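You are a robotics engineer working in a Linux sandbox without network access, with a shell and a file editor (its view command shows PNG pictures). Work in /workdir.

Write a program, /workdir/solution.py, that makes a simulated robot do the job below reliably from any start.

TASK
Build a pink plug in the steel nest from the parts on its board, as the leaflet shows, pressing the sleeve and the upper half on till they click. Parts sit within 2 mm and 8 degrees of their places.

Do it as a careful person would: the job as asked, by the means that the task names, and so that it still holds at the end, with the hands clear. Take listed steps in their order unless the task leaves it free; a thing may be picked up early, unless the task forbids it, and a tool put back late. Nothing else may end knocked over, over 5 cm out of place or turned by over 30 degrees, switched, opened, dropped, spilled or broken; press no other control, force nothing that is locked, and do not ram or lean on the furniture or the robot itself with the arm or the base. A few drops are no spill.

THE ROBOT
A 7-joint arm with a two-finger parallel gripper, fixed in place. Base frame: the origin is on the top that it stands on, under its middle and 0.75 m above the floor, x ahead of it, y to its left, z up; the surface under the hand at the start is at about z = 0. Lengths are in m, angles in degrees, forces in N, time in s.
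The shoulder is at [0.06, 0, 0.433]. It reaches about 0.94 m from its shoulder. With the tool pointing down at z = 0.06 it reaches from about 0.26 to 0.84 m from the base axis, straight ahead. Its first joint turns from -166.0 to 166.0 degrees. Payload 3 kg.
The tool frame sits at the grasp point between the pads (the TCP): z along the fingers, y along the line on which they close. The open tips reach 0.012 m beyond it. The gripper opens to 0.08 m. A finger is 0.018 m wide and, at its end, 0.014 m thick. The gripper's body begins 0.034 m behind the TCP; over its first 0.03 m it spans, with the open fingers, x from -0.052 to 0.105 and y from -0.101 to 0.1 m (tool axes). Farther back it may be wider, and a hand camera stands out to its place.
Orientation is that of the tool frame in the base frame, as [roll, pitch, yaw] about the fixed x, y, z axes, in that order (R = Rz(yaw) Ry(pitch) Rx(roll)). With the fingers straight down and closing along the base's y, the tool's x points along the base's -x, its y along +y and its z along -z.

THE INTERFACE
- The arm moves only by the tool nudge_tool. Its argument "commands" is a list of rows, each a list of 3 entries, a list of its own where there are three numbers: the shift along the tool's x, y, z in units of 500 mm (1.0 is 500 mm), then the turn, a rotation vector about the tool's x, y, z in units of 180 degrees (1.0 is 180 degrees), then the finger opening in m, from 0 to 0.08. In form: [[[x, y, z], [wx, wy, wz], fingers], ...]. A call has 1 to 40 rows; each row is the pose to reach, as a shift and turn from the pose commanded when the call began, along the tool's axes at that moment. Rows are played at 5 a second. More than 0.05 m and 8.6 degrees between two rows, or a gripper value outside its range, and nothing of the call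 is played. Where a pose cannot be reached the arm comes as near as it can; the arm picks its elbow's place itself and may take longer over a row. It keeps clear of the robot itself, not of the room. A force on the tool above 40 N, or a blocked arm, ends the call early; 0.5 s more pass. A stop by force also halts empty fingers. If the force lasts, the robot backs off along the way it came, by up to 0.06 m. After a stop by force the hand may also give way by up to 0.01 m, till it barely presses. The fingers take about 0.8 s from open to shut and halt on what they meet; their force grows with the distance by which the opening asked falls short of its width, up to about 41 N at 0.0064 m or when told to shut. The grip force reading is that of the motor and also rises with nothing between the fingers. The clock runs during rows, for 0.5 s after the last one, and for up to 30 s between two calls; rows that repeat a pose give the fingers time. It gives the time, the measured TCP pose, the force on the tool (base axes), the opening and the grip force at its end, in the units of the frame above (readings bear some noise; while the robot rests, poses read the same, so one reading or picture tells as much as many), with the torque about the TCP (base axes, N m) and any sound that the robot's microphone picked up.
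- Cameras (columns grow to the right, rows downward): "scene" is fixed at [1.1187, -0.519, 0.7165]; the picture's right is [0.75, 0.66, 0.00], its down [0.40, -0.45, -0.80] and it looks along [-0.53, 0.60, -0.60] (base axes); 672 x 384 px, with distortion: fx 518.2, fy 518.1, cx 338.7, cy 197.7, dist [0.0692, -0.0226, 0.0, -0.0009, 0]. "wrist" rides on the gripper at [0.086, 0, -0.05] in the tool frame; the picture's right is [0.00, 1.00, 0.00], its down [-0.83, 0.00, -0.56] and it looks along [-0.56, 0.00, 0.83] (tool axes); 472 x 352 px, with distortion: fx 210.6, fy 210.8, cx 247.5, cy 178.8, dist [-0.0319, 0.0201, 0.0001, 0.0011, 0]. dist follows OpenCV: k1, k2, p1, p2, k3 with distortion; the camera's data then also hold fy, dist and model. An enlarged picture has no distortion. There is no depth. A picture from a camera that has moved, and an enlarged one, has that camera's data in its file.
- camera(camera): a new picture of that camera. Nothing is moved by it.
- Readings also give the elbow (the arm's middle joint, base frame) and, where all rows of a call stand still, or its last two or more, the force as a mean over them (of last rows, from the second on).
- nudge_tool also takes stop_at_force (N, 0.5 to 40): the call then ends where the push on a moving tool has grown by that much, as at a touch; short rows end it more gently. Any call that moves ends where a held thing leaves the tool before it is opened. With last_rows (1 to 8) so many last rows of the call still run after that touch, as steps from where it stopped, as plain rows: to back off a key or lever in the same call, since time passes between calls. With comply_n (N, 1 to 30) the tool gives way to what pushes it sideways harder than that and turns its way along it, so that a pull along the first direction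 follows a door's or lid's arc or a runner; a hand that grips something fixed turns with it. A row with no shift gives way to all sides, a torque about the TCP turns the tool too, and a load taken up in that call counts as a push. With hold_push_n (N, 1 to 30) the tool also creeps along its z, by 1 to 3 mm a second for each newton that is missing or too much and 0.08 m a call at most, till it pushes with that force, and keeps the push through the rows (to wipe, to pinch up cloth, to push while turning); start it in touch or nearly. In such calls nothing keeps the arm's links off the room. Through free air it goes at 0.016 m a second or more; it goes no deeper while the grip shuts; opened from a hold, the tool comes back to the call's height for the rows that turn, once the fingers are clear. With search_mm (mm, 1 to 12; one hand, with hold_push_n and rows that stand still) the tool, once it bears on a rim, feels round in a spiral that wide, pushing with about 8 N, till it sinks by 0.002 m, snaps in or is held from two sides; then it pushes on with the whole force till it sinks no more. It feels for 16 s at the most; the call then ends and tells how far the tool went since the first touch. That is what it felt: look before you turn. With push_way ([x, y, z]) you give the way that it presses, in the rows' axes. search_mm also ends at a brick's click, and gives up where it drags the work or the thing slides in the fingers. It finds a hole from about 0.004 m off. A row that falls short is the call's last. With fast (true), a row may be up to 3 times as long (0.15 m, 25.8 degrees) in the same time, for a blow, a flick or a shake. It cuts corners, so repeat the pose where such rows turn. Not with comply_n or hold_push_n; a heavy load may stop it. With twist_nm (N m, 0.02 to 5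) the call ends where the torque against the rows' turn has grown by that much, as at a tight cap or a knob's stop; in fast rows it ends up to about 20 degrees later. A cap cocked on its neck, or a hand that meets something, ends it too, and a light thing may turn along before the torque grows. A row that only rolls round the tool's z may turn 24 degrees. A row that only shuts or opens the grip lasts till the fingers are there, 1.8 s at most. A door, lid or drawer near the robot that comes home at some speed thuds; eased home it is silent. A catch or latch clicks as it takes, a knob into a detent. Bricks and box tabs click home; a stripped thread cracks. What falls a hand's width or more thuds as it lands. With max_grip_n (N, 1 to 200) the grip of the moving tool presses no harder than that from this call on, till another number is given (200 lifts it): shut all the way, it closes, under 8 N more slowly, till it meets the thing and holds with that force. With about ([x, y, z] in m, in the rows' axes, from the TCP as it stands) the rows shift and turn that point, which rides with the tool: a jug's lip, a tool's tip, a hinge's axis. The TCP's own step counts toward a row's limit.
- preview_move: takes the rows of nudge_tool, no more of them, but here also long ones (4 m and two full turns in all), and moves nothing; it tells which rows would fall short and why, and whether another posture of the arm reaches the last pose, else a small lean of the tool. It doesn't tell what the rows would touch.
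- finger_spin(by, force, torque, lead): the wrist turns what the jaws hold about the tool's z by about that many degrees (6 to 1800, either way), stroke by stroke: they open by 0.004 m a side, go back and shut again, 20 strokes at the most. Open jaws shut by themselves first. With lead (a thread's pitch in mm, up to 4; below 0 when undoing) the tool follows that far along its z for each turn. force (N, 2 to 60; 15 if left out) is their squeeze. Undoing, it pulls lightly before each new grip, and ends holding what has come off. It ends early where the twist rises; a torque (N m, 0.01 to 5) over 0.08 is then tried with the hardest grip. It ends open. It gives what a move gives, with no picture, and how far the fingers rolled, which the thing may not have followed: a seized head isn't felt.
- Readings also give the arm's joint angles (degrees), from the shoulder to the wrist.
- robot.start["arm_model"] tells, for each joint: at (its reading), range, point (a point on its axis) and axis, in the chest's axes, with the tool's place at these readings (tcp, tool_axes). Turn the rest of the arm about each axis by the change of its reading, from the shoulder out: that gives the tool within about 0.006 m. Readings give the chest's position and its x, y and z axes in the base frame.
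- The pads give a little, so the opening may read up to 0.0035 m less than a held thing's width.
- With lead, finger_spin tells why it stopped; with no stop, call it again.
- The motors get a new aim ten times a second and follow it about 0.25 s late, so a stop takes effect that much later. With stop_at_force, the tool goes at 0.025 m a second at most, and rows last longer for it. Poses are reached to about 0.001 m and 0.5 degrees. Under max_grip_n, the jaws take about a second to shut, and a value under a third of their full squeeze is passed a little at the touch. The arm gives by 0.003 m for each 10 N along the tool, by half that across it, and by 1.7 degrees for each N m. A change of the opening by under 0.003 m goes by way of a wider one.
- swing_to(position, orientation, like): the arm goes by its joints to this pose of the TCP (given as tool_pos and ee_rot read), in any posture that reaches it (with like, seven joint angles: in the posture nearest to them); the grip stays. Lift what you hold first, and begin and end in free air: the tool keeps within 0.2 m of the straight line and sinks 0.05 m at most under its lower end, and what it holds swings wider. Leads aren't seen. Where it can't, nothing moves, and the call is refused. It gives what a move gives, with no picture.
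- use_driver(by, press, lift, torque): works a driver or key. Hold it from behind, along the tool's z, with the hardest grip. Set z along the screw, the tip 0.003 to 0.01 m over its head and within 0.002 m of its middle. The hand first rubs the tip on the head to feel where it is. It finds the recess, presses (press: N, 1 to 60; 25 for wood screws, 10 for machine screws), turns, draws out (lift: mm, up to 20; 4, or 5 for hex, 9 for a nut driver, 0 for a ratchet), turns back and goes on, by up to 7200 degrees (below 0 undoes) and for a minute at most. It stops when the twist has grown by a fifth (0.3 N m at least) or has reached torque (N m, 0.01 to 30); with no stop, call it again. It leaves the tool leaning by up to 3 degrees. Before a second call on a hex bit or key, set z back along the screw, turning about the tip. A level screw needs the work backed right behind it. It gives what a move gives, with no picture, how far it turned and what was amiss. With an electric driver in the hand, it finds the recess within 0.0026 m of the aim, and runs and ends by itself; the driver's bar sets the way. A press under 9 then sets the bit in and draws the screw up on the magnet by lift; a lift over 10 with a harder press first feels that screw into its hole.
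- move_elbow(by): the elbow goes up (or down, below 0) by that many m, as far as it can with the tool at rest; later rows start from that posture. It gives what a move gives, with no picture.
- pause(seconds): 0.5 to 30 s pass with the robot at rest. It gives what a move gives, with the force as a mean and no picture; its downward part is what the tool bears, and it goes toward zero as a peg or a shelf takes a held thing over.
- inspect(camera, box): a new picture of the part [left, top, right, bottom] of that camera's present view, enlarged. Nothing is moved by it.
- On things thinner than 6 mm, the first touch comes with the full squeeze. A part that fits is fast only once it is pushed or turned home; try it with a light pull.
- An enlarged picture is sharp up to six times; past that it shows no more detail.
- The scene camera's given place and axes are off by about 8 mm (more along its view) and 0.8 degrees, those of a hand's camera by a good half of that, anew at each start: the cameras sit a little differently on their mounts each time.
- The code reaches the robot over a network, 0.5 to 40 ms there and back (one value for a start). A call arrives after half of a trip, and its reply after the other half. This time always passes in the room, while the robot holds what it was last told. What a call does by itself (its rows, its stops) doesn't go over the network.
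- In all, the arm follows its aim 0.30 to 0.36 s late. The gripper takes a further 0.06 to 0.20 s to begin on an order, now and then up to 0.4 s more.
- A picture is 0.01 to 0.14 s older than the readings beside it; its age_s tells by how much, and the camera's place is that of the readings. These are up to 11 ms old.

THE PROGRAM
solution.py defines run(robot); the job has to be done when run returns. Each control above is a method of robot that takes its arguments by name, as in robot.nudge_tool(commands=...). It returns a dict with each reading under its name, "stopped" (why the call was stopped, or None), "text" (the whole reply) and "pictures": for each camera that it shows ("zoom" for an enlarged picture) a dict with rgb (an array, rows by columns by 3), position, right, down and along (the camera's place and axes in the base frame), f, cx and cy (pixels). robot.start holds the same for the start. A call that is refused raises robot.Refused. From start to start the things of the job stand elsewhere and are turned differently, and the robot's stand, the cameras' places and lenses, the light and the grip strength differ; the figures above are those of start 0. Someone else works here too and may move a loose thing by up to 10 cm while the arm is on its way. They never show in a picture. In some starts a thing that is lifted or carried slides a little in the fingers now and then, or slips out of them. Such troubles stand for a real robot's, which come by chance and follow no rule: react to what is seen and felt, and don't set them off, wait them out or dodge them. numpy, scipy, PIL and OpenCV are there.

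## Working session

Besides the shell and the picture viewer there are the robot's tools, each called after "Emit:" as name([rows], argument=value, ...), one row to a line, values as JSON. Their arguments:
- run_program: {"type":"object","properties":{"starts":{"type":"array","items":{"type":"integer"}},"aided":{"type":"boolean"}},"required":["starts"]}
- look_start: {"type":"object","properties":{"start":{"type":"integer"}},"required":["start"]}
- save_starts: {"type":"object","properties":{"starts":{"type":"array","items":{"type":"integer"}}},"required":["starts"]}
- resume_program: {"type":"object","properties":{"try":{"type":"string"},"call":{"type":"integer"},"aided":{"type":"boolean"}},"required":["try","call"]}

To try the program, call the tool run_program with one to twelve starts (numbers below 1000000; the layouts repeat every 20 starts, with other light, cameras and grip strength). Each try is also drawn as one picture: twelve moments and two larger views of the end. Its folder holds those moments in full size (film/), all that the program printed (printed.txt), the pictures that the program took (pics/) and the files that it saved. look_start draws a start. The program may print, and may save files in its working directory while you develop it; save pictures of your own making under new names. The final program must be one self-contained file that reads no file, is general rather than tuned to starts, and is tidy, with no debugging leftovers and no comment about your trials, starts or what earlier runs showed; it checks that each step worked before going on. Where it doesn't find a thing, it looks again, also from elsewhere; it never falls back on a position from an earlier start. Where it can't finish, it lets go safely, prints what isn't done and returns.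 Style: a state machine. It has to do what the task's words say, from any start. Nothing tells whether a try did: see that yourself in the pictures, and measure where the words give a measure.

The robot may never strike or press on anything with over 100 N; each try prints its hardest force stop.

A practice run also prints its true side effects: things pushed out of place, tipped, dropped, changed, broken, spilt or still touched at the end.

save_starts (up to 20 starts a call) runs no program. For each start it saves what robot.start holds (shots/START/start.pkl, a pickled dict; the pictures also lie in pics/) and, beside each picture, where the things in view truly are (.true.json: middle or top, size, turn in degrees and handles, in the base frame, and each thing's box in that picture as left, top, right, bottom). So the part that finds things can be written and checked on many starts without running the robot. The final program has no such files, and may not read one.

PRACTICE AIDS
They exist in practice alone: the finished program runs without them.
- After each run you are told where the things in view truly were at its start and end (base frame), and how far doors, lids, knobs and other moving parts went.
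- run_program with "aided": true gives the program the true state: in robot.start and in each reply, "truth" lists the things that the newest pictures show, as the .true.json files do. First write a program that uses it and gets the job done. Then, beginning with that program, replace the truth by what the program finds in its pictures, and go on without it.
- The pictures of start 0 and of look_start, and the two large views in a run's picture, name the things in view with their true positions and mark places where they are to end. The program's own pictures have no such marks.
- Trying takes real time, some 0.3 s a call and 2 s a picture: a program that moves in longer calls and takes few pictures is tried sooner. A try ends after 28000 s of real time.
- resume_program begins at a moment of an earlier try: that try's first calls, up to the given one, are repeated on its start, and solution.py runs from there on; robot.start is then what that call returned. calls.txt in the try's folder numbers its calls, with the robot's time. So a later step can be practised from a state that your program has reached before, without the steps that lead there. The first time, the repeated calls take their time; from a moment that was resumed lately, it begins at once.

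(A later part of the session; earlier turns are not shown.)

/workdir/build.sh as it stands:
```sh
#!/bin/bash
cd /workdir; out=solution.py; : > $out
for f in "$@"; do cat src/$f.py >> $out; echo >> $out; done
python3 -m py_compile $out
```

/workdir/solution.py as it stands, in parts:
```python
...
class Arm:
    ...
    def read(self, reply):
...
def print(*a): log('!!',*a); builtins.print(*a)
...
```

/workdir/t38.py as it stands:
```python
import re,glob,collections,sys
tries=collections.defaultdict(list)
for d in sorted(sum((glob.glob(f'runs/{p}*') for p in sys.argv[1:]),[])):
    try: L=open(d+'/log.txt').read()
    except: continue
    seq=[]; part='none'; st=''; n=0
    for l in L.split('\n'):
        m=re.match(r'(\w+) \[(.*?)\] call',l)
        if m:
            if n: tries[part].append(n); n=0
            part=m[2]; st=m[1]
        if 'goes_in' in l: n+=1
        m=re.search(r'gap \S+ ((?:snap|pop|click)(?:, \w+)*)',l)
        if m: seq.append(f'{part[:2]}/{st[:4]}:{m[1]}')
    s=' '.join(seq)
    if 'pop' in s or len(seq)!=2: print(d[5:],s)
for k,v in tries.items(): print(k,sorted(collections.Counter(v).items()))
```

Emit:
run_program(starts=[400,401,404,406,407,409,415,416,417,418,411,412])

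```text
start 400: the program ran to its end; ended at 234 s after 187 calls; force stops 0; side effects: none; picture: runs/056_start400/film.png
truly, at the start (base frame, m): lower plug half middle [0.345, 0.044, 0.023], turned 0.0 degrees; terminal pin middle [0.556, 0.036, 0.024], turned 0.0 degrees; terminal pin middle [0.598, 0.036, 0.024], turned 0.0 degrees; cord sleeve middle [0.575, 0.105, 0.024], turned 0.0 degrees; upper plug half middle [0.345, 0.109, 0.023], turned 0.0 degrees; steel plug nest middle [0.46, 0.07, 0.027], turned 0.0 degrees; plug work board middle [0.46, 0.07, 0.011], turned 0.0 degrees
truly, at the end (base frame, m): lower plug half middle [0.46, 0.068, 0.035], turned 0.0 degrees; terminal pin middle [0.467, 0.091, 0.038], turned -1.0 degrees; terminal pin middle [0.454, 0.091, 0.038], turned 0.0 degrees; cord sleeve middle [0.46, 0.039, 0.039], turned 0.0 degrees; upper plug half middle [0.46, 0.068, 0.043], turned -1.0 degrees; steel plug nest middle [0.46, 0.07, 0.027], turned 0.0 degrees; plug work board middle [0.46, 0.07, 0.011], turned 0.0 degrees; plug pin middle [0.484, 0.386, 0.002], turned -122.0 degrees; plug pin middle [0.468, 0.396, 0.002], turned 81.0 degrees; yellow screwdriver middle [0.395, 0.404, 0.008], turned 4.0 degrees; socket box middle [0.642, 0.4, 0.019], turned 28.0 degrees; plug leaflet middle [0.856, 0.171, 0.133], turned -1.0 degrees; plug cover middle [0.544, 0.449, 0.004], turned 150.0 degrees; pink plug body middle [0.522, 0.472, 0.004], turned -22.0 degrees
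truly, parts that move: carton lock tab turns from 0 (shut) to 120 (open) degrees: 165 at the start, 165 to 165 on the way, 165 at the end; wide carton flap turns from 0 (shut) to 120 (open) degrees: 214 at the start, 214 to 214 on the way, 214 at the end

start 401: the program ran to its end; ended at 238 s after 202 calls; force stops 0; side effects: none; picture: runs/056_start401/film.png
truly, at the start (base frame, m): lower plug half middle [0.345, 0.044, 0.023], turned 0.0 degrees; terminal pin middle [0.556, 0.036, 0.024], turned 0.0 degrees; terminal pin middle [0.598, 0.036, 0.024], turned 0.0 degrees; cord sleeve middle [0.575, 0.105, 0.024], turned 0.0 degrees; upper plug half middle [0.345, 0.109, 0.023], turned 0.0 degrees; steel plug nest middle [0.46, 0.07, 0.027], turned 0.0 degrees; plug pin middle [0.484, 0.386, 0.002], turned -122.0 degrees; plug pin middle [0.468, 0.396, 0.002], turned 81.0 degrees; plug work board middle [0.46, 0.07, 0.011], turned 0.0 degrees; socket box middle [0.642, 0.4, 0.019], turned 28.0 degrees; plug cover middle [0.544, 0.449, 0.004], turned 150.0 degrees; yellow screwdriver middle [0.395, 0.404, 0.008], turned 4.0 degrees; pink plug body middle [0.522, 0.472, 0.004], turned -22.0 degrees
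truly, at the end (base frame, m): lower plug half middle [0.461, 0.069, 0.035], turned 0.0 degrees; terminal pin middle [0.467, 0.091, 0.038], turned 0.0 degrees; terminal pin middle [0.455, 0.091, 0.038], turned -1.0 degrees; cord sleeve middle [0.461, 0.039, 0.039], turned 0.0 degrees; upper plug half middle [0.461, 0.069, 0.043], turned 0.0 degrees; steel plug nest middle [0.46, 0.07, 0.027], turned 0.0 degrees; plug work board middle [0.46, 0.07, 0.011], turned 0.0 degrees; plug pin middle [0.484, 0.386, 0.002], turned -122.0 degrees; plug pin middle [0.468, 0.396, 0.002], turned 81.0 degrees; yellow screwdriver middle [0.395, 0.404, 0.008], turned 4.0 degrees; socket box middle [0.642, 0.4, 0.019], turned 28.0 degrees; plug cover middle [0.544, 0.449, 0.004], turned 150.0 degrees; plug leaflet middle [0.862, 0.163, 0.133], turned 4.0 degrees; pink plug body middle [0.522, 0.472, 0.004], turned -22.0 degrees
truly, parts that move: previous channel key slides from 0 (shut) to 1 (open) mm: -0 at the start, -0 to -0 on the way, -0 at the end; next channel key slides from 0 (shut) to 1 (open) mm: -0 at the start, -0 to -0 on the way, -0 at the end

start 404: the program ran to its end; ended at 242 s after 203 calls; force stops 0; side effects: none; picture: runs/056_start404/film.png
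truly, at the start (base frame, m): lower plug half middle [0.345, 0.044, 0.023], turned 0.0 degrees; terminal pin middle [0.556, 0.036, 0.024], turned 0.0 degrees; terminal pin middle [0.598, 0.036, 0.024], turned 0.0 degrees; cord sleeve middle [0.575, 0.105, 0.024], turned 0.0 degrees; upper plug half middle [0.345, 0.109, 0.023], turned 0.0 degrees; steel plug nest middle [0.46, 0.07, 0.027], turned 0.0 degrees; plug work board middle [0.46, 0.07, 0.011], turned 0.0 degrees
truly, at the end (base frame, m): lower plug half middle [0.461, 0.069, 0.035], turned 0.0 degrees; terminal pin middle [0.466, 0.091, 0.038], turned 1.0 degrees; terminal pin middle [0.454, 0.091, 0.038], turned 0.0 degrees; cord sleeve middle [0.46, 0.039, 0.039], turned -1.0 degrees; upper plug half middle [0.461, 0.069, 0.043], turned 1.0 degrees; steel plug nest middle [0.46, 0.07, 0.027], turned 0.0 degrees; plug work board middle [0.46, 0.07, 0.011], turned 0.0 degrees; plug pin middle [0.484, 0.386, 0.002], turned -122.0 degrees; plug pin middle [0.468, 0.396, 0.002], turned 81.0 degrees; yellow screwdriver middle [0.395, 0.404, 0.008], turned 4.0 degrees; socket box middle [0.642, 0.4, 0.019], turned 28.0 degrees; plug leaflet middle [0.854, 0.14, 0.133], turned -1.0 degrees; plug cover middle [0.544, 0.449, 0.004], turned 150.0 degrees; pink plug body middle [0.522, 0.472, 0.004], turned -22.0 degrees
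truly, parts that move: carton lock tab turns from 0 (shut) to 120 (open) degrees: 165 at the start, 165 to 165 on the way, 165 at the end; wide carton flap turns from 0 (shut) to 120 (open) degrees: 214 at the start, 214 to 214 on the way, 214 at the end

start 406: the program ran to its end; ended at 230 s after 185 calls; force stops 0; side effects: none; picture: runs/056_start406/film.png
truly, at the start (base frame, m): lower plug half middle [0.345, 0.044, 0.023], turned 0.0 degrees; terminal pin middle [0.556, 0.036, 0.024], turned 0.0 degrees; terminal pin middle [0.598, 0.036, 0.024], turned 0.0 degrees; cord sleeve middle [0.575, 0.105, 0.024], turned 0.0 degrees; upper plug half middle [0.345, 0.109, 0.023], turned 0.0 degrees; steel plug nest middle [0.46, 0.07, 0.027], turned 0.0 degrees; plug work board middle [0.46, 0.07, 0.011], turned 0.0 degrees
truly, at the end (base frame, m): lower plug half middle [0.46, 0.069, 0.035], turned 0.0 degrees; terminal pin middle [0.466, 0.091, 0.038], turned -1.0 degrees; terminal pin middle [0.453, 0.092, 0.038], turned 0.0 degrees; cord sleeve middle [0.46, 0.04, 0.039], turned 0.0 degrees; upper plug half middle [0.46, 0.069, 0.043], turned 0.0 degrees; steel plug nest middle [0.46, 0.07, 0.027], turned 0.0 degrees; plug work board middle [0.46, 0.07, 0.011], turned 0.0 degrees; plug pin middle [0.484, 0.386, 0.002], turned -122.0 degrees; plug pin middle [0.468, 0.396, 0.002], turned 81.0 degrees; yellow screwdriver middle [0.395, 0.404, 0.008], turned 4.0 degrees; socket box middle [0.642, 0.4, 0.019], turned 28.0 degrees; plug cover middle [0.544, 0.449, 0.004], turned 150.0 degrees; plug leaflet middle [0.859, 0.18, 0.133], turned 6.0 degrees; pink plug body middle [0.522, 0.472, 0.004], turned -22.0 degrees
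truly, parts that move: carton lock tab turns from 0 (shut) to 120 (open) degrees: 165 at the start, 165 to 165 on the way, 165 at the end; wide carton flap turns from 0 (shut) to 120 (open) degrees: 214 at the start, 214 to 214 on the way, 214 at the end

start 407: the program ran to its end; ended at 225 s after 189 calls; force stops 0; side effects: none; picture: runs/056_start407/film.png
truly, at the start (base frame, m): lower plug half middle [0.345, 0.044, 0.023], turned 0.0 degrees; terminal pin middle [0.556, 0.036, 0.024], turned 0.0 degrees; terminal pin middle [0.598, 0.036, 0.024], turned 0.0 degrees; cord sleeve middle [0.575, 0.105, 0.024], turned 0.0 degrees; upper plug half middle [0.345, 0.109, 0.023], turned 0.0 degrees; steel plug nest middle [0.46, 0.07, 0.027], turned 0.0 degrees; plug work board middle [0.46, 0.07, 0.011], turned 0.0 degrees; stripped lead end middle [0.454, 0.357, 0.003], turned 15.0 degrees; plug pin middle [0.484, 0.386, 0.002], turned -122.0 degrees; plug pin middle [0.468, 0.396, 0.002], turned 81.0 degrees; yellow screwdriver middle [0.395, 0.404, 0.008], turned 4.0 degrees; socket box middle [0.642, 0.4, 0.019], turned 28.0 degrees; plug cover middle [0.544, 0.449, 0.004], turned 150.0 degrees
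truly, at the end (base frame, m): lower plug half middle [0.461, 0.069, 0.035], turned 0.0 degrees; terminal pin middle [0.467, 0.092, 0.038], turned 0.0 degrees; terminal pin middle [0.454, 0.091, 0.038], turned 0.0 degrees; cord sleeve middle [0.46, 0.04, 0.039], turned 0.0 degrees; upper plug half middle [0.461, 0.069, 0.043], turned 0.0 degrees; steel plug nest middle [0.46, 0.07, 0.027], turned 0.0 degrees; plug work board middle [0.46, 0.07, 0.011], turned 0.0 degrees; plug pin middle [0.484, 0.386, 0.002], turned -122.0 degrees; plug pin middle [0.468, 0.396, 0.002], turned 81.0 degrees; yellow screwdriver middle [0.395, 0.404, 0.008], turned 4.0 degrees; socket box middle [0.642, 0.4, 0.019], turned 28.0 degrees; plug leaflet middle [0.847, 0.197, 0.133], turned 0.0 degrees; plug cover middle [0.544, 0.449, 0.004], turned 150.0 degrees; pink plug body middle [0.522, 0.472, 0.004], turned -22.0 degrees
truly, parts that move: carton lock tab turns from 0 (shut) to 120 (open) degrees: 165 at the start, 165 to 165 on the way, 165 at the end; wide carton flap turns from 0 (shut) to 120 (open) degrees: 214 at the start, 214 to 214 on the way, 214 at the end

start 409: the program ran to its end; ended at 215 s after 170 calls; force stops 0; side effects: none; picture: runs/056_start409/film.png
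truly, at the start (base frame, m): lower plug half middle [0.345, 0.044, 0.023], turned 0.0 degrees; terminal pin middle [0.556, 0.036, 0.024], turned 0.0 degrees; terminal pin middle [0.598, 0.036, 0.024], turned 0.0 degrees; cord sleeve middle [0.575, 0.105, 0.024], turned 0.0 degrees; upper plug half middle [0.345, 0.109, 0.023], turned 0.0 degrees; wide carton flap middle [0.148, 0.501, 0.091], turned to 214.0 degrees (shut 0.0, open 120.0); yellow screwdriver middle [0.395, 0.404, 0.008], turned 4.0 degrees; carton lock tab middle [0.28, 0.523, 0.053], turned to 165.0 degrees (shut 0.0, open 120.0); narrow carton flap middle [0.341, 0.59, 0.115], turned to 103.0 degrees (shut 0.0, open 120.0); plug cover middle [0.162, 0.555, 0.095], turned -148.0 degrees; plug cover middle [0.186, 0.571, 0.095], turned -148.0 degrees; case screw middle [0.185, 0.572, 0.091], turned -148.0 degrees; plug cover middle [0.211, 0.586, 0.095], turned -148.0 degrees; plug pin middle [0.173, 0.55, 0.074], turned -148.0 degrees; case screw middle [0.21, 0.588, 0.091], turned -148.0 degrees; plug pin middle [0.186, 0.559, 0.074], turned -148.0 degrees
truly, at the end (base frame, m): lower plug half middle [0.46, 0.069, 0.035], turned 0.0 degrees; terminal pin middle [0.466, 0.091, 0.038], turned 0.0 degrees; terminal pin middle [0.454, 0.091, 0.038], turned 0.0 degrees; cord sleeve middle [0.46, 0.039, 0.039], turned 0.0 degrees; upper plug half middle [0.46, 0.069, 0.043], turned 0.0 degrees; steel plug nest middle [0.46, 0.07, 0.027], turned 0.0 degrees; plug work board middle [0.46, 0.07, 0.011], turned 0.0 degrees; plug pin middle [0.484, 0.386, 0.002], turned -122.0 degrees; plug pin middle [0.468, 0.396, 0.002], turned 81.0 degrees; yellow screwdriver middle [0.395, 0.404, 0.008],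 turned 4.0 degrees; socket box middle [0.642, 0.4, 0.019], turned 28.0 degrees; plug cover middle [0.544, 0.449, 0.004], turned 150.0 degrees; plug leaflet middle [0.87, 0.169, 0.133], turned -1.0 degrees; pink plug body middle [0.522, 0.472, 0.004], turned -22.0 degrees
truly, parts that move: wide carton flap turns from 0 (shut) to 120 (open) degrees: 214 at the start, 214 to 214 on the way, 214 at the end; carton lock tab turns from 0 (shut) to 120 (open) degrees: 165 at the start, 165 to 165 on the way, 165 at the end; narrow carton flap turns from 0 (shut) to 120 (open) degrees: 103 at the start, 103 to 103 on the way, 103 at the end; carton lid turns from 0 (shut) to 150 (open) degrees: 240.1 at the start, 240.1 to 240.1 on the way, 240.1 at the end; previous channel key slides from 0 (shut) to 1 (open) mm: -0 at the start, -0 to -0 on the way, -0 at the end; next channel key slides from 0 (shut) to 1 (open) mm: -0 at the start, -0 to -0 on the way, -0 at the end; volume down key slides from 0 (shut) to 1 (open) mm: -0 at the start, -0 to -0 on the way, -0 at the end

start 415: the program ran to its end; ended at 285 s after 241 calls; force stops 0; side effects: none; picture: runs/056_start415/film.png
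truly, at the start (base frame, m): lower plug half middle [0.345, 0.044, 0.023], turned 0.0 degrees; terminal pin middle [0.556, 0.036, 0.024], turned 0.0 degrees; terminal pin middle [0.598, 0.036, 0.024], turned 0.0 degrees; cord sleeve middle [0.575, 0.105, 0.024], turned 0.0 degrees; upper plug half middle [0.345, 0.109, 0.023], turned 0.0 degrees; steel plug nest middle [0.46, 0.07, 0.027], turned 0.0 degrees; plug work board middle [0.46, 0.07, 0.011], turned 0.0 degrees; stripped lead end middle [0.454, 0.357, 0.003], turned 15.0 degrees; plug pin middle [0.484, 0.386, 0.002], turned -122.0 degrees; plug pin middle [0.468, 0.396, 0.002], turned 81.0 degrees; yellow screwdriver middle [0.395, 0.404, 0.008], turned 4.0 degrees; socket box middle [0.642, 0.4, 0.019], turned 28.0 degrees; plug leaflet middle [0.854, 0.173, 0.133], turned 5.0 degrees; plug cover middle [0.544, 0.449, 0.004], turned 150.0 degrees
truly, at the end (base frame, m): lower plug half middle [0.46, 0.068, 0.035], turned 0.0 degrees; terminal pin middle [0.466, 0.091, 0.038], turned 0.0 degrees; terminal pin middle [0.454, 0.091, 0.038], turned -1.0 degrees; cord sleeve middle [0.46, 0.039, 0.039], turned 0.0 degrees; upper plug half middle [0.46, 0.068, 0.043], turned 0.0 degrees; steel plug nest middle [0.46, 0.07, 0.027], turned 0.0 degrees; plug work board middle [0.46, 0.07, 0.011], turned 0.0 degrees; plug pin middle [0.484, 0.386, 0.002], turned -122.0 degrees; plug pin middle [0.468, 0.396, 0.002], turned 81.0 degrees; yellow screwdriver middle [0.395, 0.404, 0.008], turned 4.0 degrees; socket box middle [0.642, 0.4, 0.019], turned 28.0 degrees; plug leaflet middle [0.854, 0.173, 0.133], turned 5.0 degrees; plug cover middle [0.544, 0.449, 0.004], turned 150.0 degrees; pink plug body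 middle [0.522, 0.472, 0.004], turned -22.0 degrees
truly, parts that move: carton lock tab turns from 0 (shut) to 120 (open) degrees: 165 at the start, 165 to 165 on the way, 165 at the end; wide carton flap turns from 0 (shut) to 120 (open) degrees: 214 at the start, 214 to 214 on the way, 214 at the end
sleeve, align: it has slipped out of the fingers

start 416: the program ran to its end; ended at 357 s after 295 calls; force stops 0; side effects: none; picture: runs/056_start416/film.png
truly, at the start (base frame, m): lower plug half middle [0.345, 0.044, 0.023], turned 0.0 degrees; terminal pin middle [0.556, 0.036, 0.024], turned 0.0 degrees; terminal pin middle [0.598, 0.036, 0.024], turned 0.0 degrees; cord sleeve middle [0.575, 0.105, 0.024], turned 0.0 degrees; upper plug half middle [0.345, 0.109, 0.023], turned 0.0 degrees; steel plug nest middle [0.46, 0.07, 0.027], turned 0.0 degrees; plug work board middle [0.46, 0.07, 0.011], turned 0.0 degrees
truly, at the end (base frame, m): lower plug half middle [0.461, 0.068, 0.035], turned 0.0 degrees; terminal pin middle [0.467, 0.09, 0.038], turned -2.0 degrees; terminal pin middle [0.454, 0.09, 0.038], turned 0.0 degrees; cord sleeve middle [0.461, 0.038, 0.039], turned 0.0 degrees; upper plug half middle [0.461, 0.068, 0.043], turned -1.0 degrees; steel plug nest middle [0.46, 0.069, 0.027], turned 0.0 degrees; plug work board middle [0.46, 0.069, 0.011], turned 0.0 degrees; plug pin middle [0.484, 0.386, 0.002], turned -122.0 degrees; plug pin middle [0.468, 0.396, 0.002], turned 81.0 degrees; yellow screwdriver middle [0.395, 0.404, 0.008], turned 4.0 degrees; socket box middle [0.642, 0.4, 0.019], turned 28.0 degrees; plug cover middle [0.544, 0.449, 0.004], turned 150.0 degrees; plug leaflet middle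 [0.865, 0.182, 0.133], turned -1.0 degrees; pink plug body middle [0.522, 0.472, 0.004], turned -22.0 degrees
truly, parts that move: carton lock tab turns from 0 (shut) to 120 (open) degrees: 165 at the start, 165 to 165 on the way, 165 at the end; wide carton flap turns from 0 (shut) to 120 (open) degrees: 214 at the start, 214 to 214 on the way, 214 at the end
first pin, align: it has slipped out of the fingers

start 417: the program ran to its end; ended at 223 s after 181 calls; force stops 0; side effects: none; picture: runs/056_start417/film.png
truly, at the start (base frame, m): lower plug half middle [0.345, 0.044, 0.023], turned 0.0 degrees; terminal pin middle [0.556, 0.036, 0.024], turned 0.0 degrees; terminal pin middle [0.598, 0.036, 0.024], turned 0.0 degrees; cord sleeve middle [0.575, 0.105, 0.024], turned 0.0 degrees; upper plug half middle [0.345, 0.109, 0.023], turned 0.0 degrees; steel plug nest middle [0.46, 0.07, 0.027], turned 0.0 degrees; plug work board middle [0.46, 0.07, 0.011], turned 0.0 degrees
truly, at the end (base frame, m): lower plug half middle [0.46, 0.068, 0.035], turned 0.0 degrees; terminal pin middle [0.467, 0.091, 0.038], turned 0.0 degrees; terminal pin middle [0.453, 0.091, 0.038], turned 1.0 degrees; cord sleeve middle [0.46, 0.039, 0.039], turned 0.0 degrees; upper plug half middle [0.46, 0.068, 0.043], turned 0.0 degrees; steel plug nest middle [0.46, 0.07, 0.027], turned 0.0 degrees; plug work board middle [0.46, 0.07, 0.011], turned 0.0 degrees; plug pin middle [0.484, 0.386, 0.002], turned -122.0 degrees; plug pin middle [0.468, 0.396, 0.002], turned 81.0 degrees; yellow screwdriver middle [0.395, 0.404, 0.008], turned 4.0 degrees; socket box middle [0.642, 0.4, 0.019], turned 28.0 degrees; plug leaflet middle [0.855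, 0.113, 0.133], turned -3.0 degrees; plug cover middle [0.544, 0.449, 0.004], turned 150.0 degrees; pink plug body middle [0.522, 0.472, 0.004], turned -22.0 degrees
truly, parts that move: carton lock tab turns from 0 (shut) to 120 (open) degrees: 165 at the start, 165 to 165 on the way, 165 at the end; wide carton flap turns from 0 (shut) to 120 (open) degrees: 214 at the start, 214 to 214 on the way, 214 at the end

start 418: the program ran to its end; ended at 244 s after 192 calls; force stops 0; side effects: none; picture: runs/056_start418/film.png
truly, at the start (base frame, m): lower plug half middle [0.345, 0.044, 0.023], turned 0.0 degrees; terminal pin middle [0.556, 0.036, 0.024], turned 0.0 degrees; terminal pin middle [0.598, 0.036, 0.024], turned 0.0 degrees; cord sleeve middle [0.575, 0.105, 0.024], turned 0.0 degrees; upper plug half middle [0.345, 0.109, 0.023], turned 0.0 degrees; steel plug nest middle [0.46, 0.07, 0.027], turned 0.0 degrees; plug work board middle [0.46, 0.07, 0.011], turned 0.0 degrees
truly, at the end (base frame, m): lower plug half middle [0.461, 0.069, 0.035], turned 0.0 degrees; terminal pin middle [0.467, 0.091, 0.038], turned 0.0 degrees; terminal pin middle [0.454, 0.091, 0.038], turned 0.0 degrees; cord sleeve middle [0.461, 0.04, 0.039], turned -1.0 degrees; upper plug half middle [0.461, 0.069, 0.043], turned 0.0 degrees; steel plug nest middle [0.46, 0.07, 0.027], turned 0.0 degrees; plug work board middle [0.46, 0.07, 0.011], turned 0.0 degrees; plug pin middle [0.484, 0.386, 0.002], turned -122.0 degrees; plug pin middle [0.468, 0.396, 0.002], turned 81.0 degrees; yellow screwdriver middle [0.395, 0.404, 0.008], turned 4.0 degrees; socket box middle [0.642, 0.4, 0.019], turned 28.0 degrees; plug leaflet middle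 [0.857, 0.141, 0.133], turned 6.0 degrees; plug cover middle [0.544, 0.449, 0.004], turned 150.0 degrees; pink plug body middle [0.522, 0.472, 0.004], turned -22.0 degrees
truly, parts that move: carton lock tab turns from 0 (shut) to 120 (open) degrees: 165 at the start, 165 to 165 on the way, 165 at the end; wide carton flap turns from 0 (shut) to 120 (open) degrees: 214 at the start, 214 to 214 on the way, 214 at the end

start 411: the program ran to its end; ended at 245 s after 197 calls; force stops 0; side effects: none; picture: runs/056_start411/film.png
truly, at the start (base frame, m): lower plug half middle [0.169, -0.178, 0.023], turned -45.0 degrees; terminal pin middle [0.312, -0.333, 0.024], turned -45.0 degrees; terminal pin middle [0.342, -0.362, 0.024], turned -45.0 degrees; cord sleeve middle [0.375, -0.297, 0.024], turned -45.0 degrees; upper plug half middle [0.215, -0.132, 0.023], turned -45.0 degrees; plug pin middle [0.509, -0.034, 0.002], turned -167.0 degrees; plug pin middle [0.505, -0.015, 0.002], turned 36.0 degrees; narrow carton flap middle [0.552, 0.212, 0.115], turned to 103.0 degrees (shut 0.0, open 120.0); plug cover middle [0.596, -0.031, 0.004], turned 105.0 degrees; yellow screwdriver middle [0.459, 0.042, 0.008], turned -41.0 degrees; pink plug body middle [0.597, 0.0, 0.004], turned -67.0 degrees; socket box middle [0.631, -0.135, 0.019], turned -16.0 degrees; carton lock tab middle [0.461, 0.208, 0.053], turned to 165.0 degrees (shut 0.0, open 120.0); handled pink plug middle [0.669, 0.082, 0.012], turned 11.0 degrees; handled pink plug middle [0.706, 0.049, 0.022], turned -48.0 degrees; handled pink plug middle [0.753, 0.027, 0.033], turned -142.0 degrees
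truly, at the end (base frame, m): lower plug half middle [0.268, -0.241, 0.035], turned -45.0 degrees; terminal pin middle [0.289, -0.23, 0.038], turned -44.0 degrees; terminal pin middle [0.28, -0.221, 0.038], turned -45.0 degrees; cord sleeve middle [0.248, -0.262, 0.039], turned -45.0 degrees; upper plug half middle [0.268, -0.241, 0.043], turned -45.0 degrees; steel plug nest middle [0.269, -0.24, 0.027], turned -45.0 degrees; plug work board middle [0.269, -0.24, 0.011], turned -45.0 degrees; yellow screwdriver middle [0.459, 0.042, 0.008], turned -41.0 degrees; socket box middle [0.631, -0.135, 0.019], turned -16.0 degrees; plug leaflet middle [0.592, -0.486, 0.133], turned -49.0 degrees; plug cover middle [0.596, -0.031, 0.004], turned 105.0 degrees; pink plug body middle [0.597, 0.0, 0.004], turned -67.0 degrees
truly, parts that move: narrow carton flap turns from 0 (shut) to 120 (open) degrees: 103 at the start, 103 to 103 on the way, 103 at the end; carton lock tab turns from 0 (shut) to 120 (open) degrees: 165 at the start, 165 to 165 on the way, 165 at the end; wide carton flap turns from 0 (shut) to 120 (open) degrees: 214 at the start, 214 to 214 on the way, 214 at the end

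start 412: the program ran to its end; ended at 218 s after 185 calls; force stops 0; side effects: none; picture: runs/056_start412/film.png
truly, at the start (base frame, m): lower plug half middle [0.213, 0.275, 0.023], turned 45.0 degrees; terminal pin middle [0.368, 0.418, 0.024], turned 45.0 degrees; terminal pin middle [0.398, 0.448, 0.024], turned 45.0 degrees; cord sleeve middle [0.333, 0.48, 0.024], turned 45.0 degrees; upper plug half middle [0.167, 0.321, 0.023], turned 45.0 degrees; steel plug nest middle [0.276, 0.375, 0.027], turned 45.0 degrees; plug work board middle [0.276, 0.375, 0.011], turned 45.0 degrees
truly, at the end (base frame, m): lower plug half middle [0.277, 0.374, 0.035], turned 45.0 degrees; terminal pin middle [0.266, 0.394, 0.038], turned 45.0 degrees; terminal pin middle [0.257, 0.385, 0.038], turned 45.0 degrees; cord sleeve middle [0.298, 0.353, 0.039], turned 45.0 degrees; upper plug half middle [0.277, 0.374, 0.043], turned 45.0 degrees; steel plug nest middle [0.276, 0.375, 0.027], turned 45.0 degrees; plug work board middle [0.276, 0.375, 0.011], turned 45.0 degrees; plug pin middle [0.07, 0.615, 0.002], turned -77.0 degrees; plug pin middle [0.051, 0.611, 0.002], turned 126.0 degrees; yellow screwdriver middle [-0.006, 0.565, 0.008], turned 49.0 degrees; socket box middle [0.171, 0.737, 0.019], turned 73.0 degrees; plug leaflet middle [0.568, 0.651, 0.133], turned 52.0 degrees; plug cover middle [0.067, 0.702, 0.004], turned -165.0 degrees; pink plug body middle [0.036, 0.703, 0.004], turned 23.0 degrees
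truly, parts that move: carton lock tab turns from 0 (shut) to 120 (open) degrees: 165 at the start, 165 to 165 on the way, 165 at the end; wide carton flap turns from 0 (shut) to 120 (open) degrees: 214 at the start, 214 to 214 on the way, 214 at the end
```

```bash
cd /workdir; python3 t38.py 056; grep -A45 "slipped" runs/056_start416/log.txt | grep -vE "^    (see|held|settle)" | cut -c1-190 | head -50; echo ------; grep -A30 "slipped" runs/056_start415/log.txt | grep -vE "^    (see|held|settle)" | cut -c1-190 | head -30
```

```text
lower half [(1, 11), (2, 1)]
first pin [(1, 12)]
second pin [(1, 12)]
sleeve [(1, 12)]
upper half [(1, 11), (3, 1)]
!! first pin, align: it has slipped out of the fingers
recover [first pin] call 70 t 89.5 cpu 7 [ 16  34  -2 145   5   2  10]
approach [first pin] call 72 t 92.3 cpu 7 [ 17  33  -2 146   5   2  10]
search [first pin] call 72 t 92.3 cpu 7 [ 17  33  -2 146   5   2  10]
    examine [ 7. 10. 27.] -> [ 7.41 19.69 23.62 -4.57 -1.56 -4.6 ] tilt 5 334 0.72
grasp [first pin] call 87 t 103.5 cpu 13 [ 22  29  -2 144   8   7  13]
    grasp 19.7 axis [0. 1. 0.] 29.0 direct False open 39.0 [ 7.35 21.04 40.14 -4.5   0.24 -4.67]
      call 94 119.7 F [0.5, 1.05, 2.99] z 0.0504 gap 0.0265 None 
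carry [first pin] call 96 t 122.5 cpu 14 [ 24  32  -8 145   8   6  16]
set_down [first pin] call 97 t 122.5 cpu 14 [ 24  32  -8 145   8   6  16]
    let go at [ 96.2  -34.9    9.86   0.09  -0.31  -0.11] vs seat [ 89.93 -56.9  -14.2    0.12  -0.3   -0.17] [-0.12 -0.16  0.42] 0
search [first pin] call 105 t 135.2 cpu 14 [ 15  38  -9 130   5  15   9]
    examine [ 96. -46.  14.] -> [ 97.36 -35.25   9.61   0.22   0.97  -6.82] tilt 1 501 0.89
review [first pin] call 120 t 145.7 cpu 21 [ 14  35  -4 131   8  15   4]
grasp [first pin] call 123 t 153.5 cpu 21 [ 11  33   0 148  10  -1   2]
    grasp 0.3 axis [0. 1. 0.] 29.0 direct True open 39.0 [ 97.67 -35.13  26.38   0.22   0.97  -6.82]
carry [first pin] call 133 t 169.2 cpu 21 [  8  37  -3 132  10  12   3]
align [first pin] call 137 t 171.4 cpu 22 [ 16  32  -2 146   9   2   6]
insert [first pin] call 153 t 189.6 cpu 23 [ 16  35  -1 145   9   1   6]
      call 154 192.4 F [-0.2, -0.5, 1.2] z 0.0511 gap 0.0284 None stopped in row 11: the force on the tool changed by as much 
      call 155 193.6 F [-0.4, -0.25, 2.63] z 0.051 gap 0.0284 None 
    goes_in True h 1.22 pred 0.9 0.89 [ 0.24  0.25  1.22  0.24 -0.02  0.59] [-0.4  -0.25  2.63] 0
    let go at [ 6.21 20.81 25.11  0.13  0.13  0.4 ] vs seat [ 0.24  0.25  1.22  0.24 -0.02  0.59] [-0.4  -0.25  2.63] 0
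check [first pin] call 158 t 198.1 cpu 23 [ 16  33  -2 146   9   2   6]
------
!! sleeve, align: it has slipped out of the fingers
recover [sleeve] call 144 t 168.0 cpu 11 [  8  33  -1 148   7  -1   0]
approach [sleeve] call 146 t 170.7 cpu 11 [  9  31  -1 149   7   0   0]
search [sleeve] call 146 t 170.7 cpu 11 [  9  31  -1 149   7   0   0]
    examine [ -2. -22.  28.] -> [  2.31 -29.61  30.62   6.23  -0.57  15.65] tilt 6 400 0.87
grasp [sleeve] call 161 t 181.9 cpu 15 [ 18  28  -1 147  10   5   7]
    grasp 1.7 axis [0. 1. 0.] 23.0 direct True open 33.0 [  0.35 -31.68  44.38   7.4   -9.14  15.15]
carry [sleeve] call 171 t 202.2 cpu 16 [-15  34  14 153  -5 -13 -14]
align [sleeve] call 175 t 204.8 cpu 17 [  7  33   1 153   9 -14  -1]
insert [sleeve] call 177 t 206.5 cpu 17 [  7  35   1 152   9 -15  -1]
      call 178 210.2 F [0.4, 0.1, 0.9] z 0.053 gap 0.0227 snap stopped in row 16: the force on the tool changed by as much 
    goes_in True h 0.07 pred 0.0 0.0 [ 0.5  -0.41  0.07 -0.29 -0.08  0.04] [0.4 0.1 0.9] 1
    let go at [ -0.19 -30.81  29.79  -0.29  -0.07  -0.37] vs seat [ 0.5  -0.41  0.07 -0.29 -0.08  0.04] [0.4 0.1 0.9] 1
check [sleeve] call 181 t 214.4 cpu 17 [  7  34   2 152   9 -15  -1]
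    follow [-0.43 -1.84 22.    0.   -0.   -0.31]
review [upper half] call 183 t 214.4 cpu 17 [  7  34   2 152   9 -15  -1]
```

View /workdir/runs/056_start416/film.png

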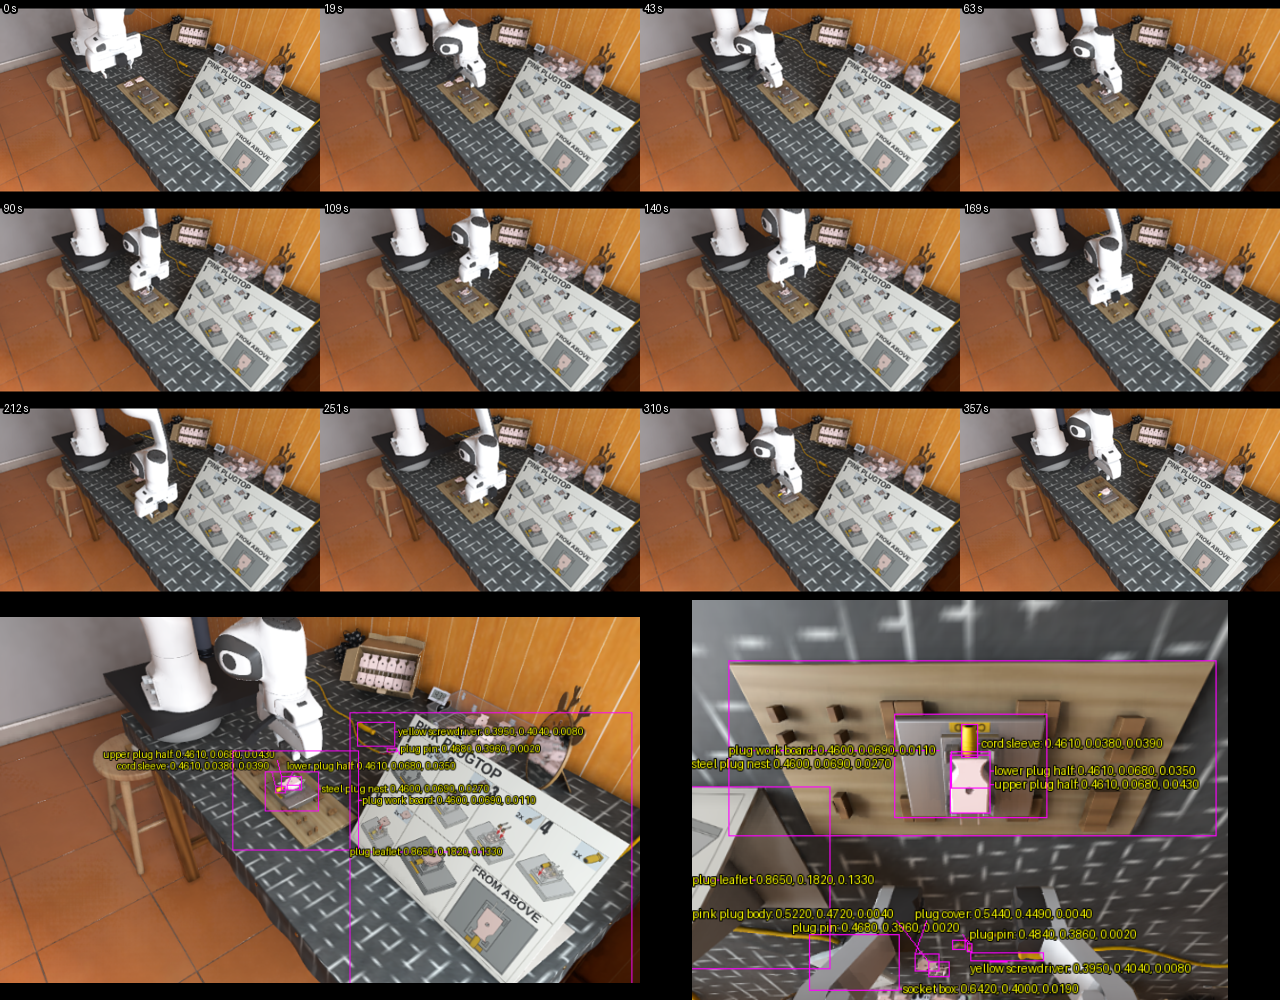

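```bash
cd /workdir && cp -r src src_c11b && ./build.sh a_geom b_models c_fit d_arm e_plan f_job && wc -l solution.py && python3 -m py_compile solution.py && grep -nE "open\(|truth|pickle|imwrite|imread|np\.load|np\.save|debug|log\(|print\(|sleep|TODO|trial run|start [0-9]" solution.py; awk 'length>120' solution.py | wc -l; python3 -m pyflakes solution.py 2>&1 | head; md5sum solution.py; sed -n 1,290p solution.py
```

```text
1700 solution.py
1678:        print("Not in place:", ", ".join(part.name for part in self.parts if not part.seated))
1698:            print(f"{job.part.name}, {state}: {trouble}")
0
python3.13: No module named pyflakes
ec27e8c78899488baf304a452ea7c6fd  solution.py
"""Builds the pink plug in the steel nest: the lower half, the two pins, the sleeve and the upper half, in that order.

The hand camera finds the nest and is calibrated on it and on the fingers. Edge models of the parts, fitted to its
enlarged pictures, guide each grasp and each insertion. A part counts as done once it is seen on its seat and, for the
sleeve and the upper half, its click was heard. A part that gets lost is searched for, laid right and put in again.
The state machine is the class Job at the end.
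"""

import re
from collections import namedtuple
from dataclasses import dataclass
from itertools import product
from operator import itemgetter

import cv2
import numpy as np
from scipy.optimize import least_squares
from scipy.spatial import ConvexHull
from scipy.spatial.transform import Rotation

# ---------------------------------------------------------------- poses (mm, degrees)


def pose(xyz=(0, 0, 0), rotvec=(0, 0, 0)):
    T = np.eye(4)
    T[:3, :3] = Rotation.from_rotvec(np.array(rotvec, float), degrees=True).as_matrix()
    T[:3, 3] = xyz
    return T


def flat(x=0.0, y=0.0, z=0.0, yaw=0.0):
    return pose((x, y, z), (0, 0, yaw))


def inv(T):
    return np.linalg.inv(T)


def move(T, points):
    return np.asarray(points, float) @ T[:3, :3].T + T[:3, 3]


def raised(T, height):
    return pose((0, 0, height)) @ T


def turned(T, rotvec, about=(0, 0, 0)):
    """The pose after a turn about the fixed axes, round a point that rides with it."""
    centre = move(T, about)
    return pose(centre, rotvec) @ pose(-centre) @ T


def framed(x, z, origin):
    """The pose with these x and z axes."""
    T = pose(origin)
    T[:3, :3] = np.c_[x, np.cross(z, x), z]
    return T


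def rotvec_of(T):
    return Rotation.from_matrix(T[:3, :3]).as_rotvec(degrees=True)


def angle_of(T):
    return np.linalg.norm(rotvec_of(T))


def alike(T, other, distance, angle):
    step = inv(T) @ other
    return np.linalg.norm(step[:3, 3]) <= distance and angle_of(step) <= angle


def yaw_of(T):
    return np.degrees(np.arctan2(T[1, 0] - T[0, 1], T[0, 0] + T[1, 1]))


def tilt_of(T):
    return np.degrees(np.arccos(np.clip(T[2, 2], -1, 1)))


def unit(v):
    return v / np.maximum(np.linalg.norm(v, axis=-1, keepdims=True), 1e-12)


# ---------------------------------------------------------------- shapes made of convex pieces


class Shape:
    """A union of convex pieces, with points sampled along its outer edges."""

    def __init__(self, pieces, spacing=0.7):
        self.pieces = [np.array(p, float) for p in pieces]
        hulls = [ConvexHull(p) for p in self.pieces]
        planes = [np.unique(h.equations.round(6), axis=0) for h in hulls]
        self.first = np.cumsum([0] + [len(p) for p in planes[:-1]])
        self.planes = np.vstack(planes)
        self.corners = np.vstack(self.pieces)
        self.middle = (self.corners.min(0) + self.corners.max(0)) / 2
        rows = []
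        for hull in hulls:
            for i, near in enumerate(hull.neighbors):
                for k, j in enumerate(near):
                    n1, n2 = hull.equations[i, :3], hull.equations[j, :3]
                    if j > i and n1 @ n2 < 0.9999:
                        a, b = hull.points[np.delete(hull.simplices[i], k)]
                        count = int(round(np.linalg.norm(b - a) / spacing))
                        rows += [np.r_[a + (b - a) * (s + 0.5) / count, unit(b - a), n1, n2]
                                 for s in range(count)]
        p, d, n1, n2 = np.split(np.array(rows), 4, axis=1)
        over1 = unit(n2 - n1 * np.sum(n1 * n2, 1, keepdims=True))
        over2 = unit(n1 - n2 * np.sum(n1 * n2, 1, keepdims=True))
        seam = self.contains(p + 0.1 * over1 - 0.001 * n1) | self.contains(p + 0.1 * over2 - 0.001 * n2)
        self.point, self.along, self.n1, self.n2 = (v[~seam] for v in (p, d, n1, n2))
        self.sharp = np.sum(self.n1 * self.n2, 1) < 0.6

    def distance(self, points):
        """A lower bound of the points' distance from the shape, negative inside it."""
        side = points @ self.planes[:, :3].T + self.planes[:, 3]
        return np.maximum.reduceat(side, self.first, axis=1).min(1)

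    def contains(self, points):
        return self.distance(points) < 0

    def hides(self, eye, points, grow=-0.05):
        """Tells for each point whether the shape lies between it and the eye."""
        start = self.planes[:, :3] @ eye + self.planes[:, 3] - grow
        rate = (points - eye) @ self.planes[:, :3].T
        rate[rate == 0] = 1e-9
        cross = -start / rate
        enter = np.maximum.reduceat(np.where(rate < 0, cross, 0), self.first, axis=1)
        leave = np.minimum.reduceat(np.where(rate > 0, cross, 1), self.first, axis=1)
        return (enter < leave).any(1)

    def edges_seen_from(self, eye):
        """Indices of the edge points on the outline or on a crease."""
        sight = unit(eye - self.point)
        f1, f2 = np.sum(sight * self.n1, 1), np.sum(sight * self.n2, 1)
        index = np.flatnonzero(((f1 > 0) != (f2 > 0)) | (self.sharp & (f1 > 0)))
        return index[~self.hides(eye, self.point[index])]


def box(x0, x1, y0, y1, z0, z1):
    return [(x, y, z) for x in (x0, x1) for y in (y0, y1) for z in (z0, z1)]


def prism(corners, z0, z1):
    return [(x, y, z) for x, y in corners for z in (z0, z1)]


def ring(radius, count=24):
    angle = np.arange(count) * 2 * np.pi / count
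    return radius * np.c_[np.cos(angle), np.sin(angle)]


def mirrored(pieces):
    return [np.array(p) * (s, 1, 1) for p in pieces for s in (1, -1)]


# ---------------------------------------------------------------- the kit and the hand
# Every part has y along the plug, from the cord to the blades, and z up as it lies in the open lower half.

RIM, FLOOR = 7.92, 1.0     # height of a plug half, and of its floor
POCKET_X = 6.32     # the pins lie this far to either side
NEST_FLOOR, POST_TOP = 21.75, 35.5
BOARD_THICK, STAND_HIGH = 9.0, 10.0
TIP = 12.25         # the finger tips reach this far beyond the TCP


def half_pieces():
    """What both plug halves have: floor, walls with blade slots and cord notch, and the screw boss."""
    outer = np.array([(12.3, 21.35), (13.3, 20.9), (13.66, 19.9), (13.66, -3.2), (13.2, -4.8), (10.1, -8.4),
                      (8.76, -11.2), (8.43, -14.15), (9.02, -16.6), (10.35, -19.0), (11.62, -20.25), (11.62, -21.35)])
    inner = np.array([(12.03, 20.12), (12.35, 19.98), (12.43, 19.65), (12.43, -3.03), (12.1, -4.2), (9.05, -7.73),
                      (7.56, -10.86), (7.18, -14.23), (7.87, -17.05), (9.36, -19.74), (9.55, -19.95), (9.7, -20.12)])
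    spans = [slice(i, i + 2) for i in range(len(outer) - 1)]
    walls = [prism([*outer[s], *inner[s]], FLOOR, RIM) for s in spans]
    walls += [prism([(7.26, 21.35), (7.26, 20.12), outer[0], inner[0]], FLOOR, RIM),
              prism([(4.93, -21.35), (4.93, -20.12), outer[-1], inner[-1]], FLOOR, RIM)]
    floor = [[(side * x, y, z) for edge, z in ((outer, FLOOR), (inner, 0)) for x, y in edge[s] for side in (1, -1)]
             for s in spans]
    return mirrored(walls) + floor + [
        box(-5.38, 5.38, 20.12, 21.35, FLOOR, RIM), box(-8, 8, 20.12, 21.35, FLOOR, 4.7),
        box(-6, 6, -21.35, -20.12, FLOOR, 4.55), prism(ring(3.44) + (0, 1.53), FLOOR, RIM),
        prism(ring(1.7, 12) + (0, 1.53), RIM, RIM + 0.02)]


def pocket_pieces():
    """The ribs and the two chamfered pin pockets of the lower half."""
    cheeks = [[(POCKET_X + side * x, y, z) for x, z in ((3.4, FLOOR), (3.4, 3.3), (4.63, 4.67), (4.63, FLOOR))
               for y in (6.42, 16.2)] for side in (1, -1)]
    back = [(POCKET_X + x, y, z) for y, z in ((7.6, FLOOR), (7.6, 3.3), (6.42, 4.67), (6.42, FLOOR))
            for x in (-4.63, 4.63)]
    return mirrored(cheeks + [back, box(9.45, 12.5, 16.2, 17.4, FLOOR, 7.04)]) + [
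        box(-0.52, 0.52, -9.6, 20.12, FLOOR, 7.35), box(-3.19, 3.19, 16.2, 17.4, FLOOR, 7.04),
        box(-12.5, 12.5, 16.2, 17.4, FLOOR, 4.72), box(-8.2, 8.2, -10.95, -9.8, FLOOR, 5.2)]


def pin_pieces():
    blade = [(-6.34, 2.62), (-6.34, 9.02), (12.89, 9.02), (14.14, 8.5), (14.66, 7.25), (14.66, 4.39), (14.14, 3.14),
             (12.89, 2.62)]
    screw = (0, -10.25)
    return [box(-2.9, 2.9, -14.3, -6.34, 0, 6.55), [(x, y, z) for x in (-0.63, 0.63) for y, z in blade],
            prism(ring(2.55, 16) + screw, 8.0, 9.0) + prism(ring(1.55, 16) + screw, 9.0, 9.65),
            prism(ring(1.27, 12) + screw, 6.55, 8.0),
            [(x, 10.6 + y, 5.82 + z) for x in (-0.65, 0.65) for y, z in ring(1.3, 10)]]


def sleeve_pieces():
    def lathed(*profile):
        return [(x, y, z) for y, radius in profile for x, z in ring(radius)]
    return [lathed((-11.5, 3.84), (-5.5, 4.88), (5.5, 4.88), (6.4, 4.2)), lathed((6.4, 3.06), (9.8, 3.06)),
            box(-4.43, 4.43, 9.8, 11.5, -4.43, 4.43), lathed((-11.52, 2.75), (-11.5, 2.75))]


def nest_pieces():
    def post(inside, outside):
        return [(inside, NEST_FLOOR), (inside, 31.3), (outside - 0.93 * np.sign(outside), POST_TOP),
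                (outside, POST_TOP), (outside, NEST_FLOOR)]
    posts = [[(x, y, z) for x, z in post(14.26, 18.12) for y in (13.98, 24.25)],
             [(x, y, z) for y, z in post(20.36, 24.25) for x in (9.59, 14.26)],
             [(x, y, z) for x, z in post(12.13, 16.02) for y in (-27.34, -19.05)],
             [(x, y, z) for y, z in post(-23.38, -27.34) for x in (7.61, 12.13)]]
    plate = box(-51.9, 51.9, -41.85, 41.85, 0, 12.3) + box(-50.45, 50.45, -40.4, 40.4, 12.3, 13.77)
    return [plate, box(-19.74, 19.74, -31.74, 27.75, 13.77, NEST_FLOOR), *TAG.pieces] + mirrored(posts)


def board_pieces():
    """The board with the nest's cleats and the parts' stands, in the nest's frame."""
    cleats = [box(x0, x1, side * y0, side * 52, 0, 8.2) for side in (1, -1)
              for x0, x1, y0 in ((52.5, 62, 27), (33, 52.5, 42.5))]
    pins = [box(x - 2.5, x + 2.5, y0, y1, 0, top) for x in (96, 138)
            for y0, y1, top in ((-49.8, -40.3, STAND_HIGH), (-32.2, -24.5, 12.6))]
    cradle = [box(111.3, 118.7, 22.9, 46.6, 0, STAND_HIGH)] + [box(x, x + 1, 27, 38.6, 9, 12.3) for x in (110.2, 118.8)]
    halves = [box(-122.6, -107.3, -41.9, -8.3, 0, STAND_HIGH), box(-125.6, -104.3, 18.3, 61.8, 0, STAND_HIGH)]
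    return [box(-160, 160, -75, 75, -BOARD_THICK, 0)] + mirrored(cleats) + pins + cradle + halves


def finger_pieces():
    """One finger, with its grooved pad's face at y = 0."""
    tip = [(8.8, 7.9), (7.55, 10.95), (4.5, TIP)]
    lower = [(x, 0, z) for x, z in tip + [(8.8, 5.83), (2.13, 5.83), (2.13, TIP)]]
    lower += [(x, 1.46, z) for x, z in tip + [(0, TIP), (0, 3.62), (8.8, 3.62)]]
    upper = [(x, 0, z) for x in (2.13, 8.8) for z in (-5.15, 1.41)]
    upper += [(x, 1.46, z) for x in (0, 8.8) for z in (-5.15, 3.62)]
    section = [(side * x, z) for x, z in tip + [(8.8, -5.15)] for side in (1, -1)]
    stem = [(side * x, y + out, z) for x, out, z in ((8.86, 0, -5.15), (10.43, 10.0, -22.6))
            for side in (1, -1) for y in (7.68, 15.34)]
    return mirrored([lower, upper]) + [[(x, y, z) for x, z in section for y in (1.46, 14.34)], stem]


def finger_poses(gap):
    return [flat(0, side * gap / 2, 0, 90 - 90 * side) for side in (1, -1)]


def facing_camera(point):
    """The plane through a point of the tool frame that faces the hand camera."""
    sight = unit(MOUNT[:3, 3] - point)
    return framed(unit(np.cross((0, 1, 0), sight)), sight, point)


TAG = Shape([box(-13.95, 13.95, -41.4, -32.9, 13.77, 13.9)])    # the yellow label on the nest
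LOWER = Shape(half_pieces() + pocket_pieces())
UPPER = Shape(half_pieces() + [prism(ring(2.75, 16) + (0, 1.53), -0.02, 0)])
PIN = Shape(pin_pieces(), 0.5)
SLEEVE = Shape(sleeve_pieces(), 0.5)
NEST = Shape(nest_pieces(), 1.0)
BOARD = Shape(board_pieces(), 2.0)
FINGER = Shape(finger_pieces())
MOUNT = pose((86.2, 0, -50.6), (0, -34.22, 0)) @ flat(yaw=90)    # the hand camera in the tool frame
FLIP = pose(rotvec=(0, 180, 0))


# ---------------------------------------------------------------- pictures and edge fitting

EDGE_FLOOR, EDGE_HALF = 0.025, 0.08     # contrasts at which an edge begins to count, and counts half
READING_NOISE = (0.13, 0.13, 0.13, 0.03, 0.03, 0.03)
SEEN, SURE = 0.55, 0.65                 # shares of its edges that a thing must show

Match = namedtuple("Match", "score T support")
score_of = itemgetter(0)


class Guess:
    """A pose to be fitted, and how far it may be off along and about its own axes (0 holds it fixed)."""

    def __init__(self, T, slack=(0, 0, 0, 0, 0, 0)):
        self.T = T.copy()
        self.prior = T.copy()
        self.slack = np.array(slack, float)
```

```bash
cd /workdir && python3 - <<'E'
import ast,re,collections
s=open('solution.py').read(); t=ast.parse(s)
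names=set()
for n in ast.walk(t):
    if isinstance(n,(ast.FunctionDef,ast.ClassDef)): names.add(n.name)
    if isinstance(n,ast.Name) and isinstance(n.ctx,ast.Store): names.add(n.id)
    if isinstance(n,ast.Attribute) and isinstance(n.ctx,ast.Store): names.add(n.attr)
    if isinstance(n,ast.alias): names.add(n.asname or n.name)
c=collections.Counter(re.findall(r'\w+',s))
print('named once:',[n for n in names if c[n]<2])
E
```

```text
named once: ['run']
```

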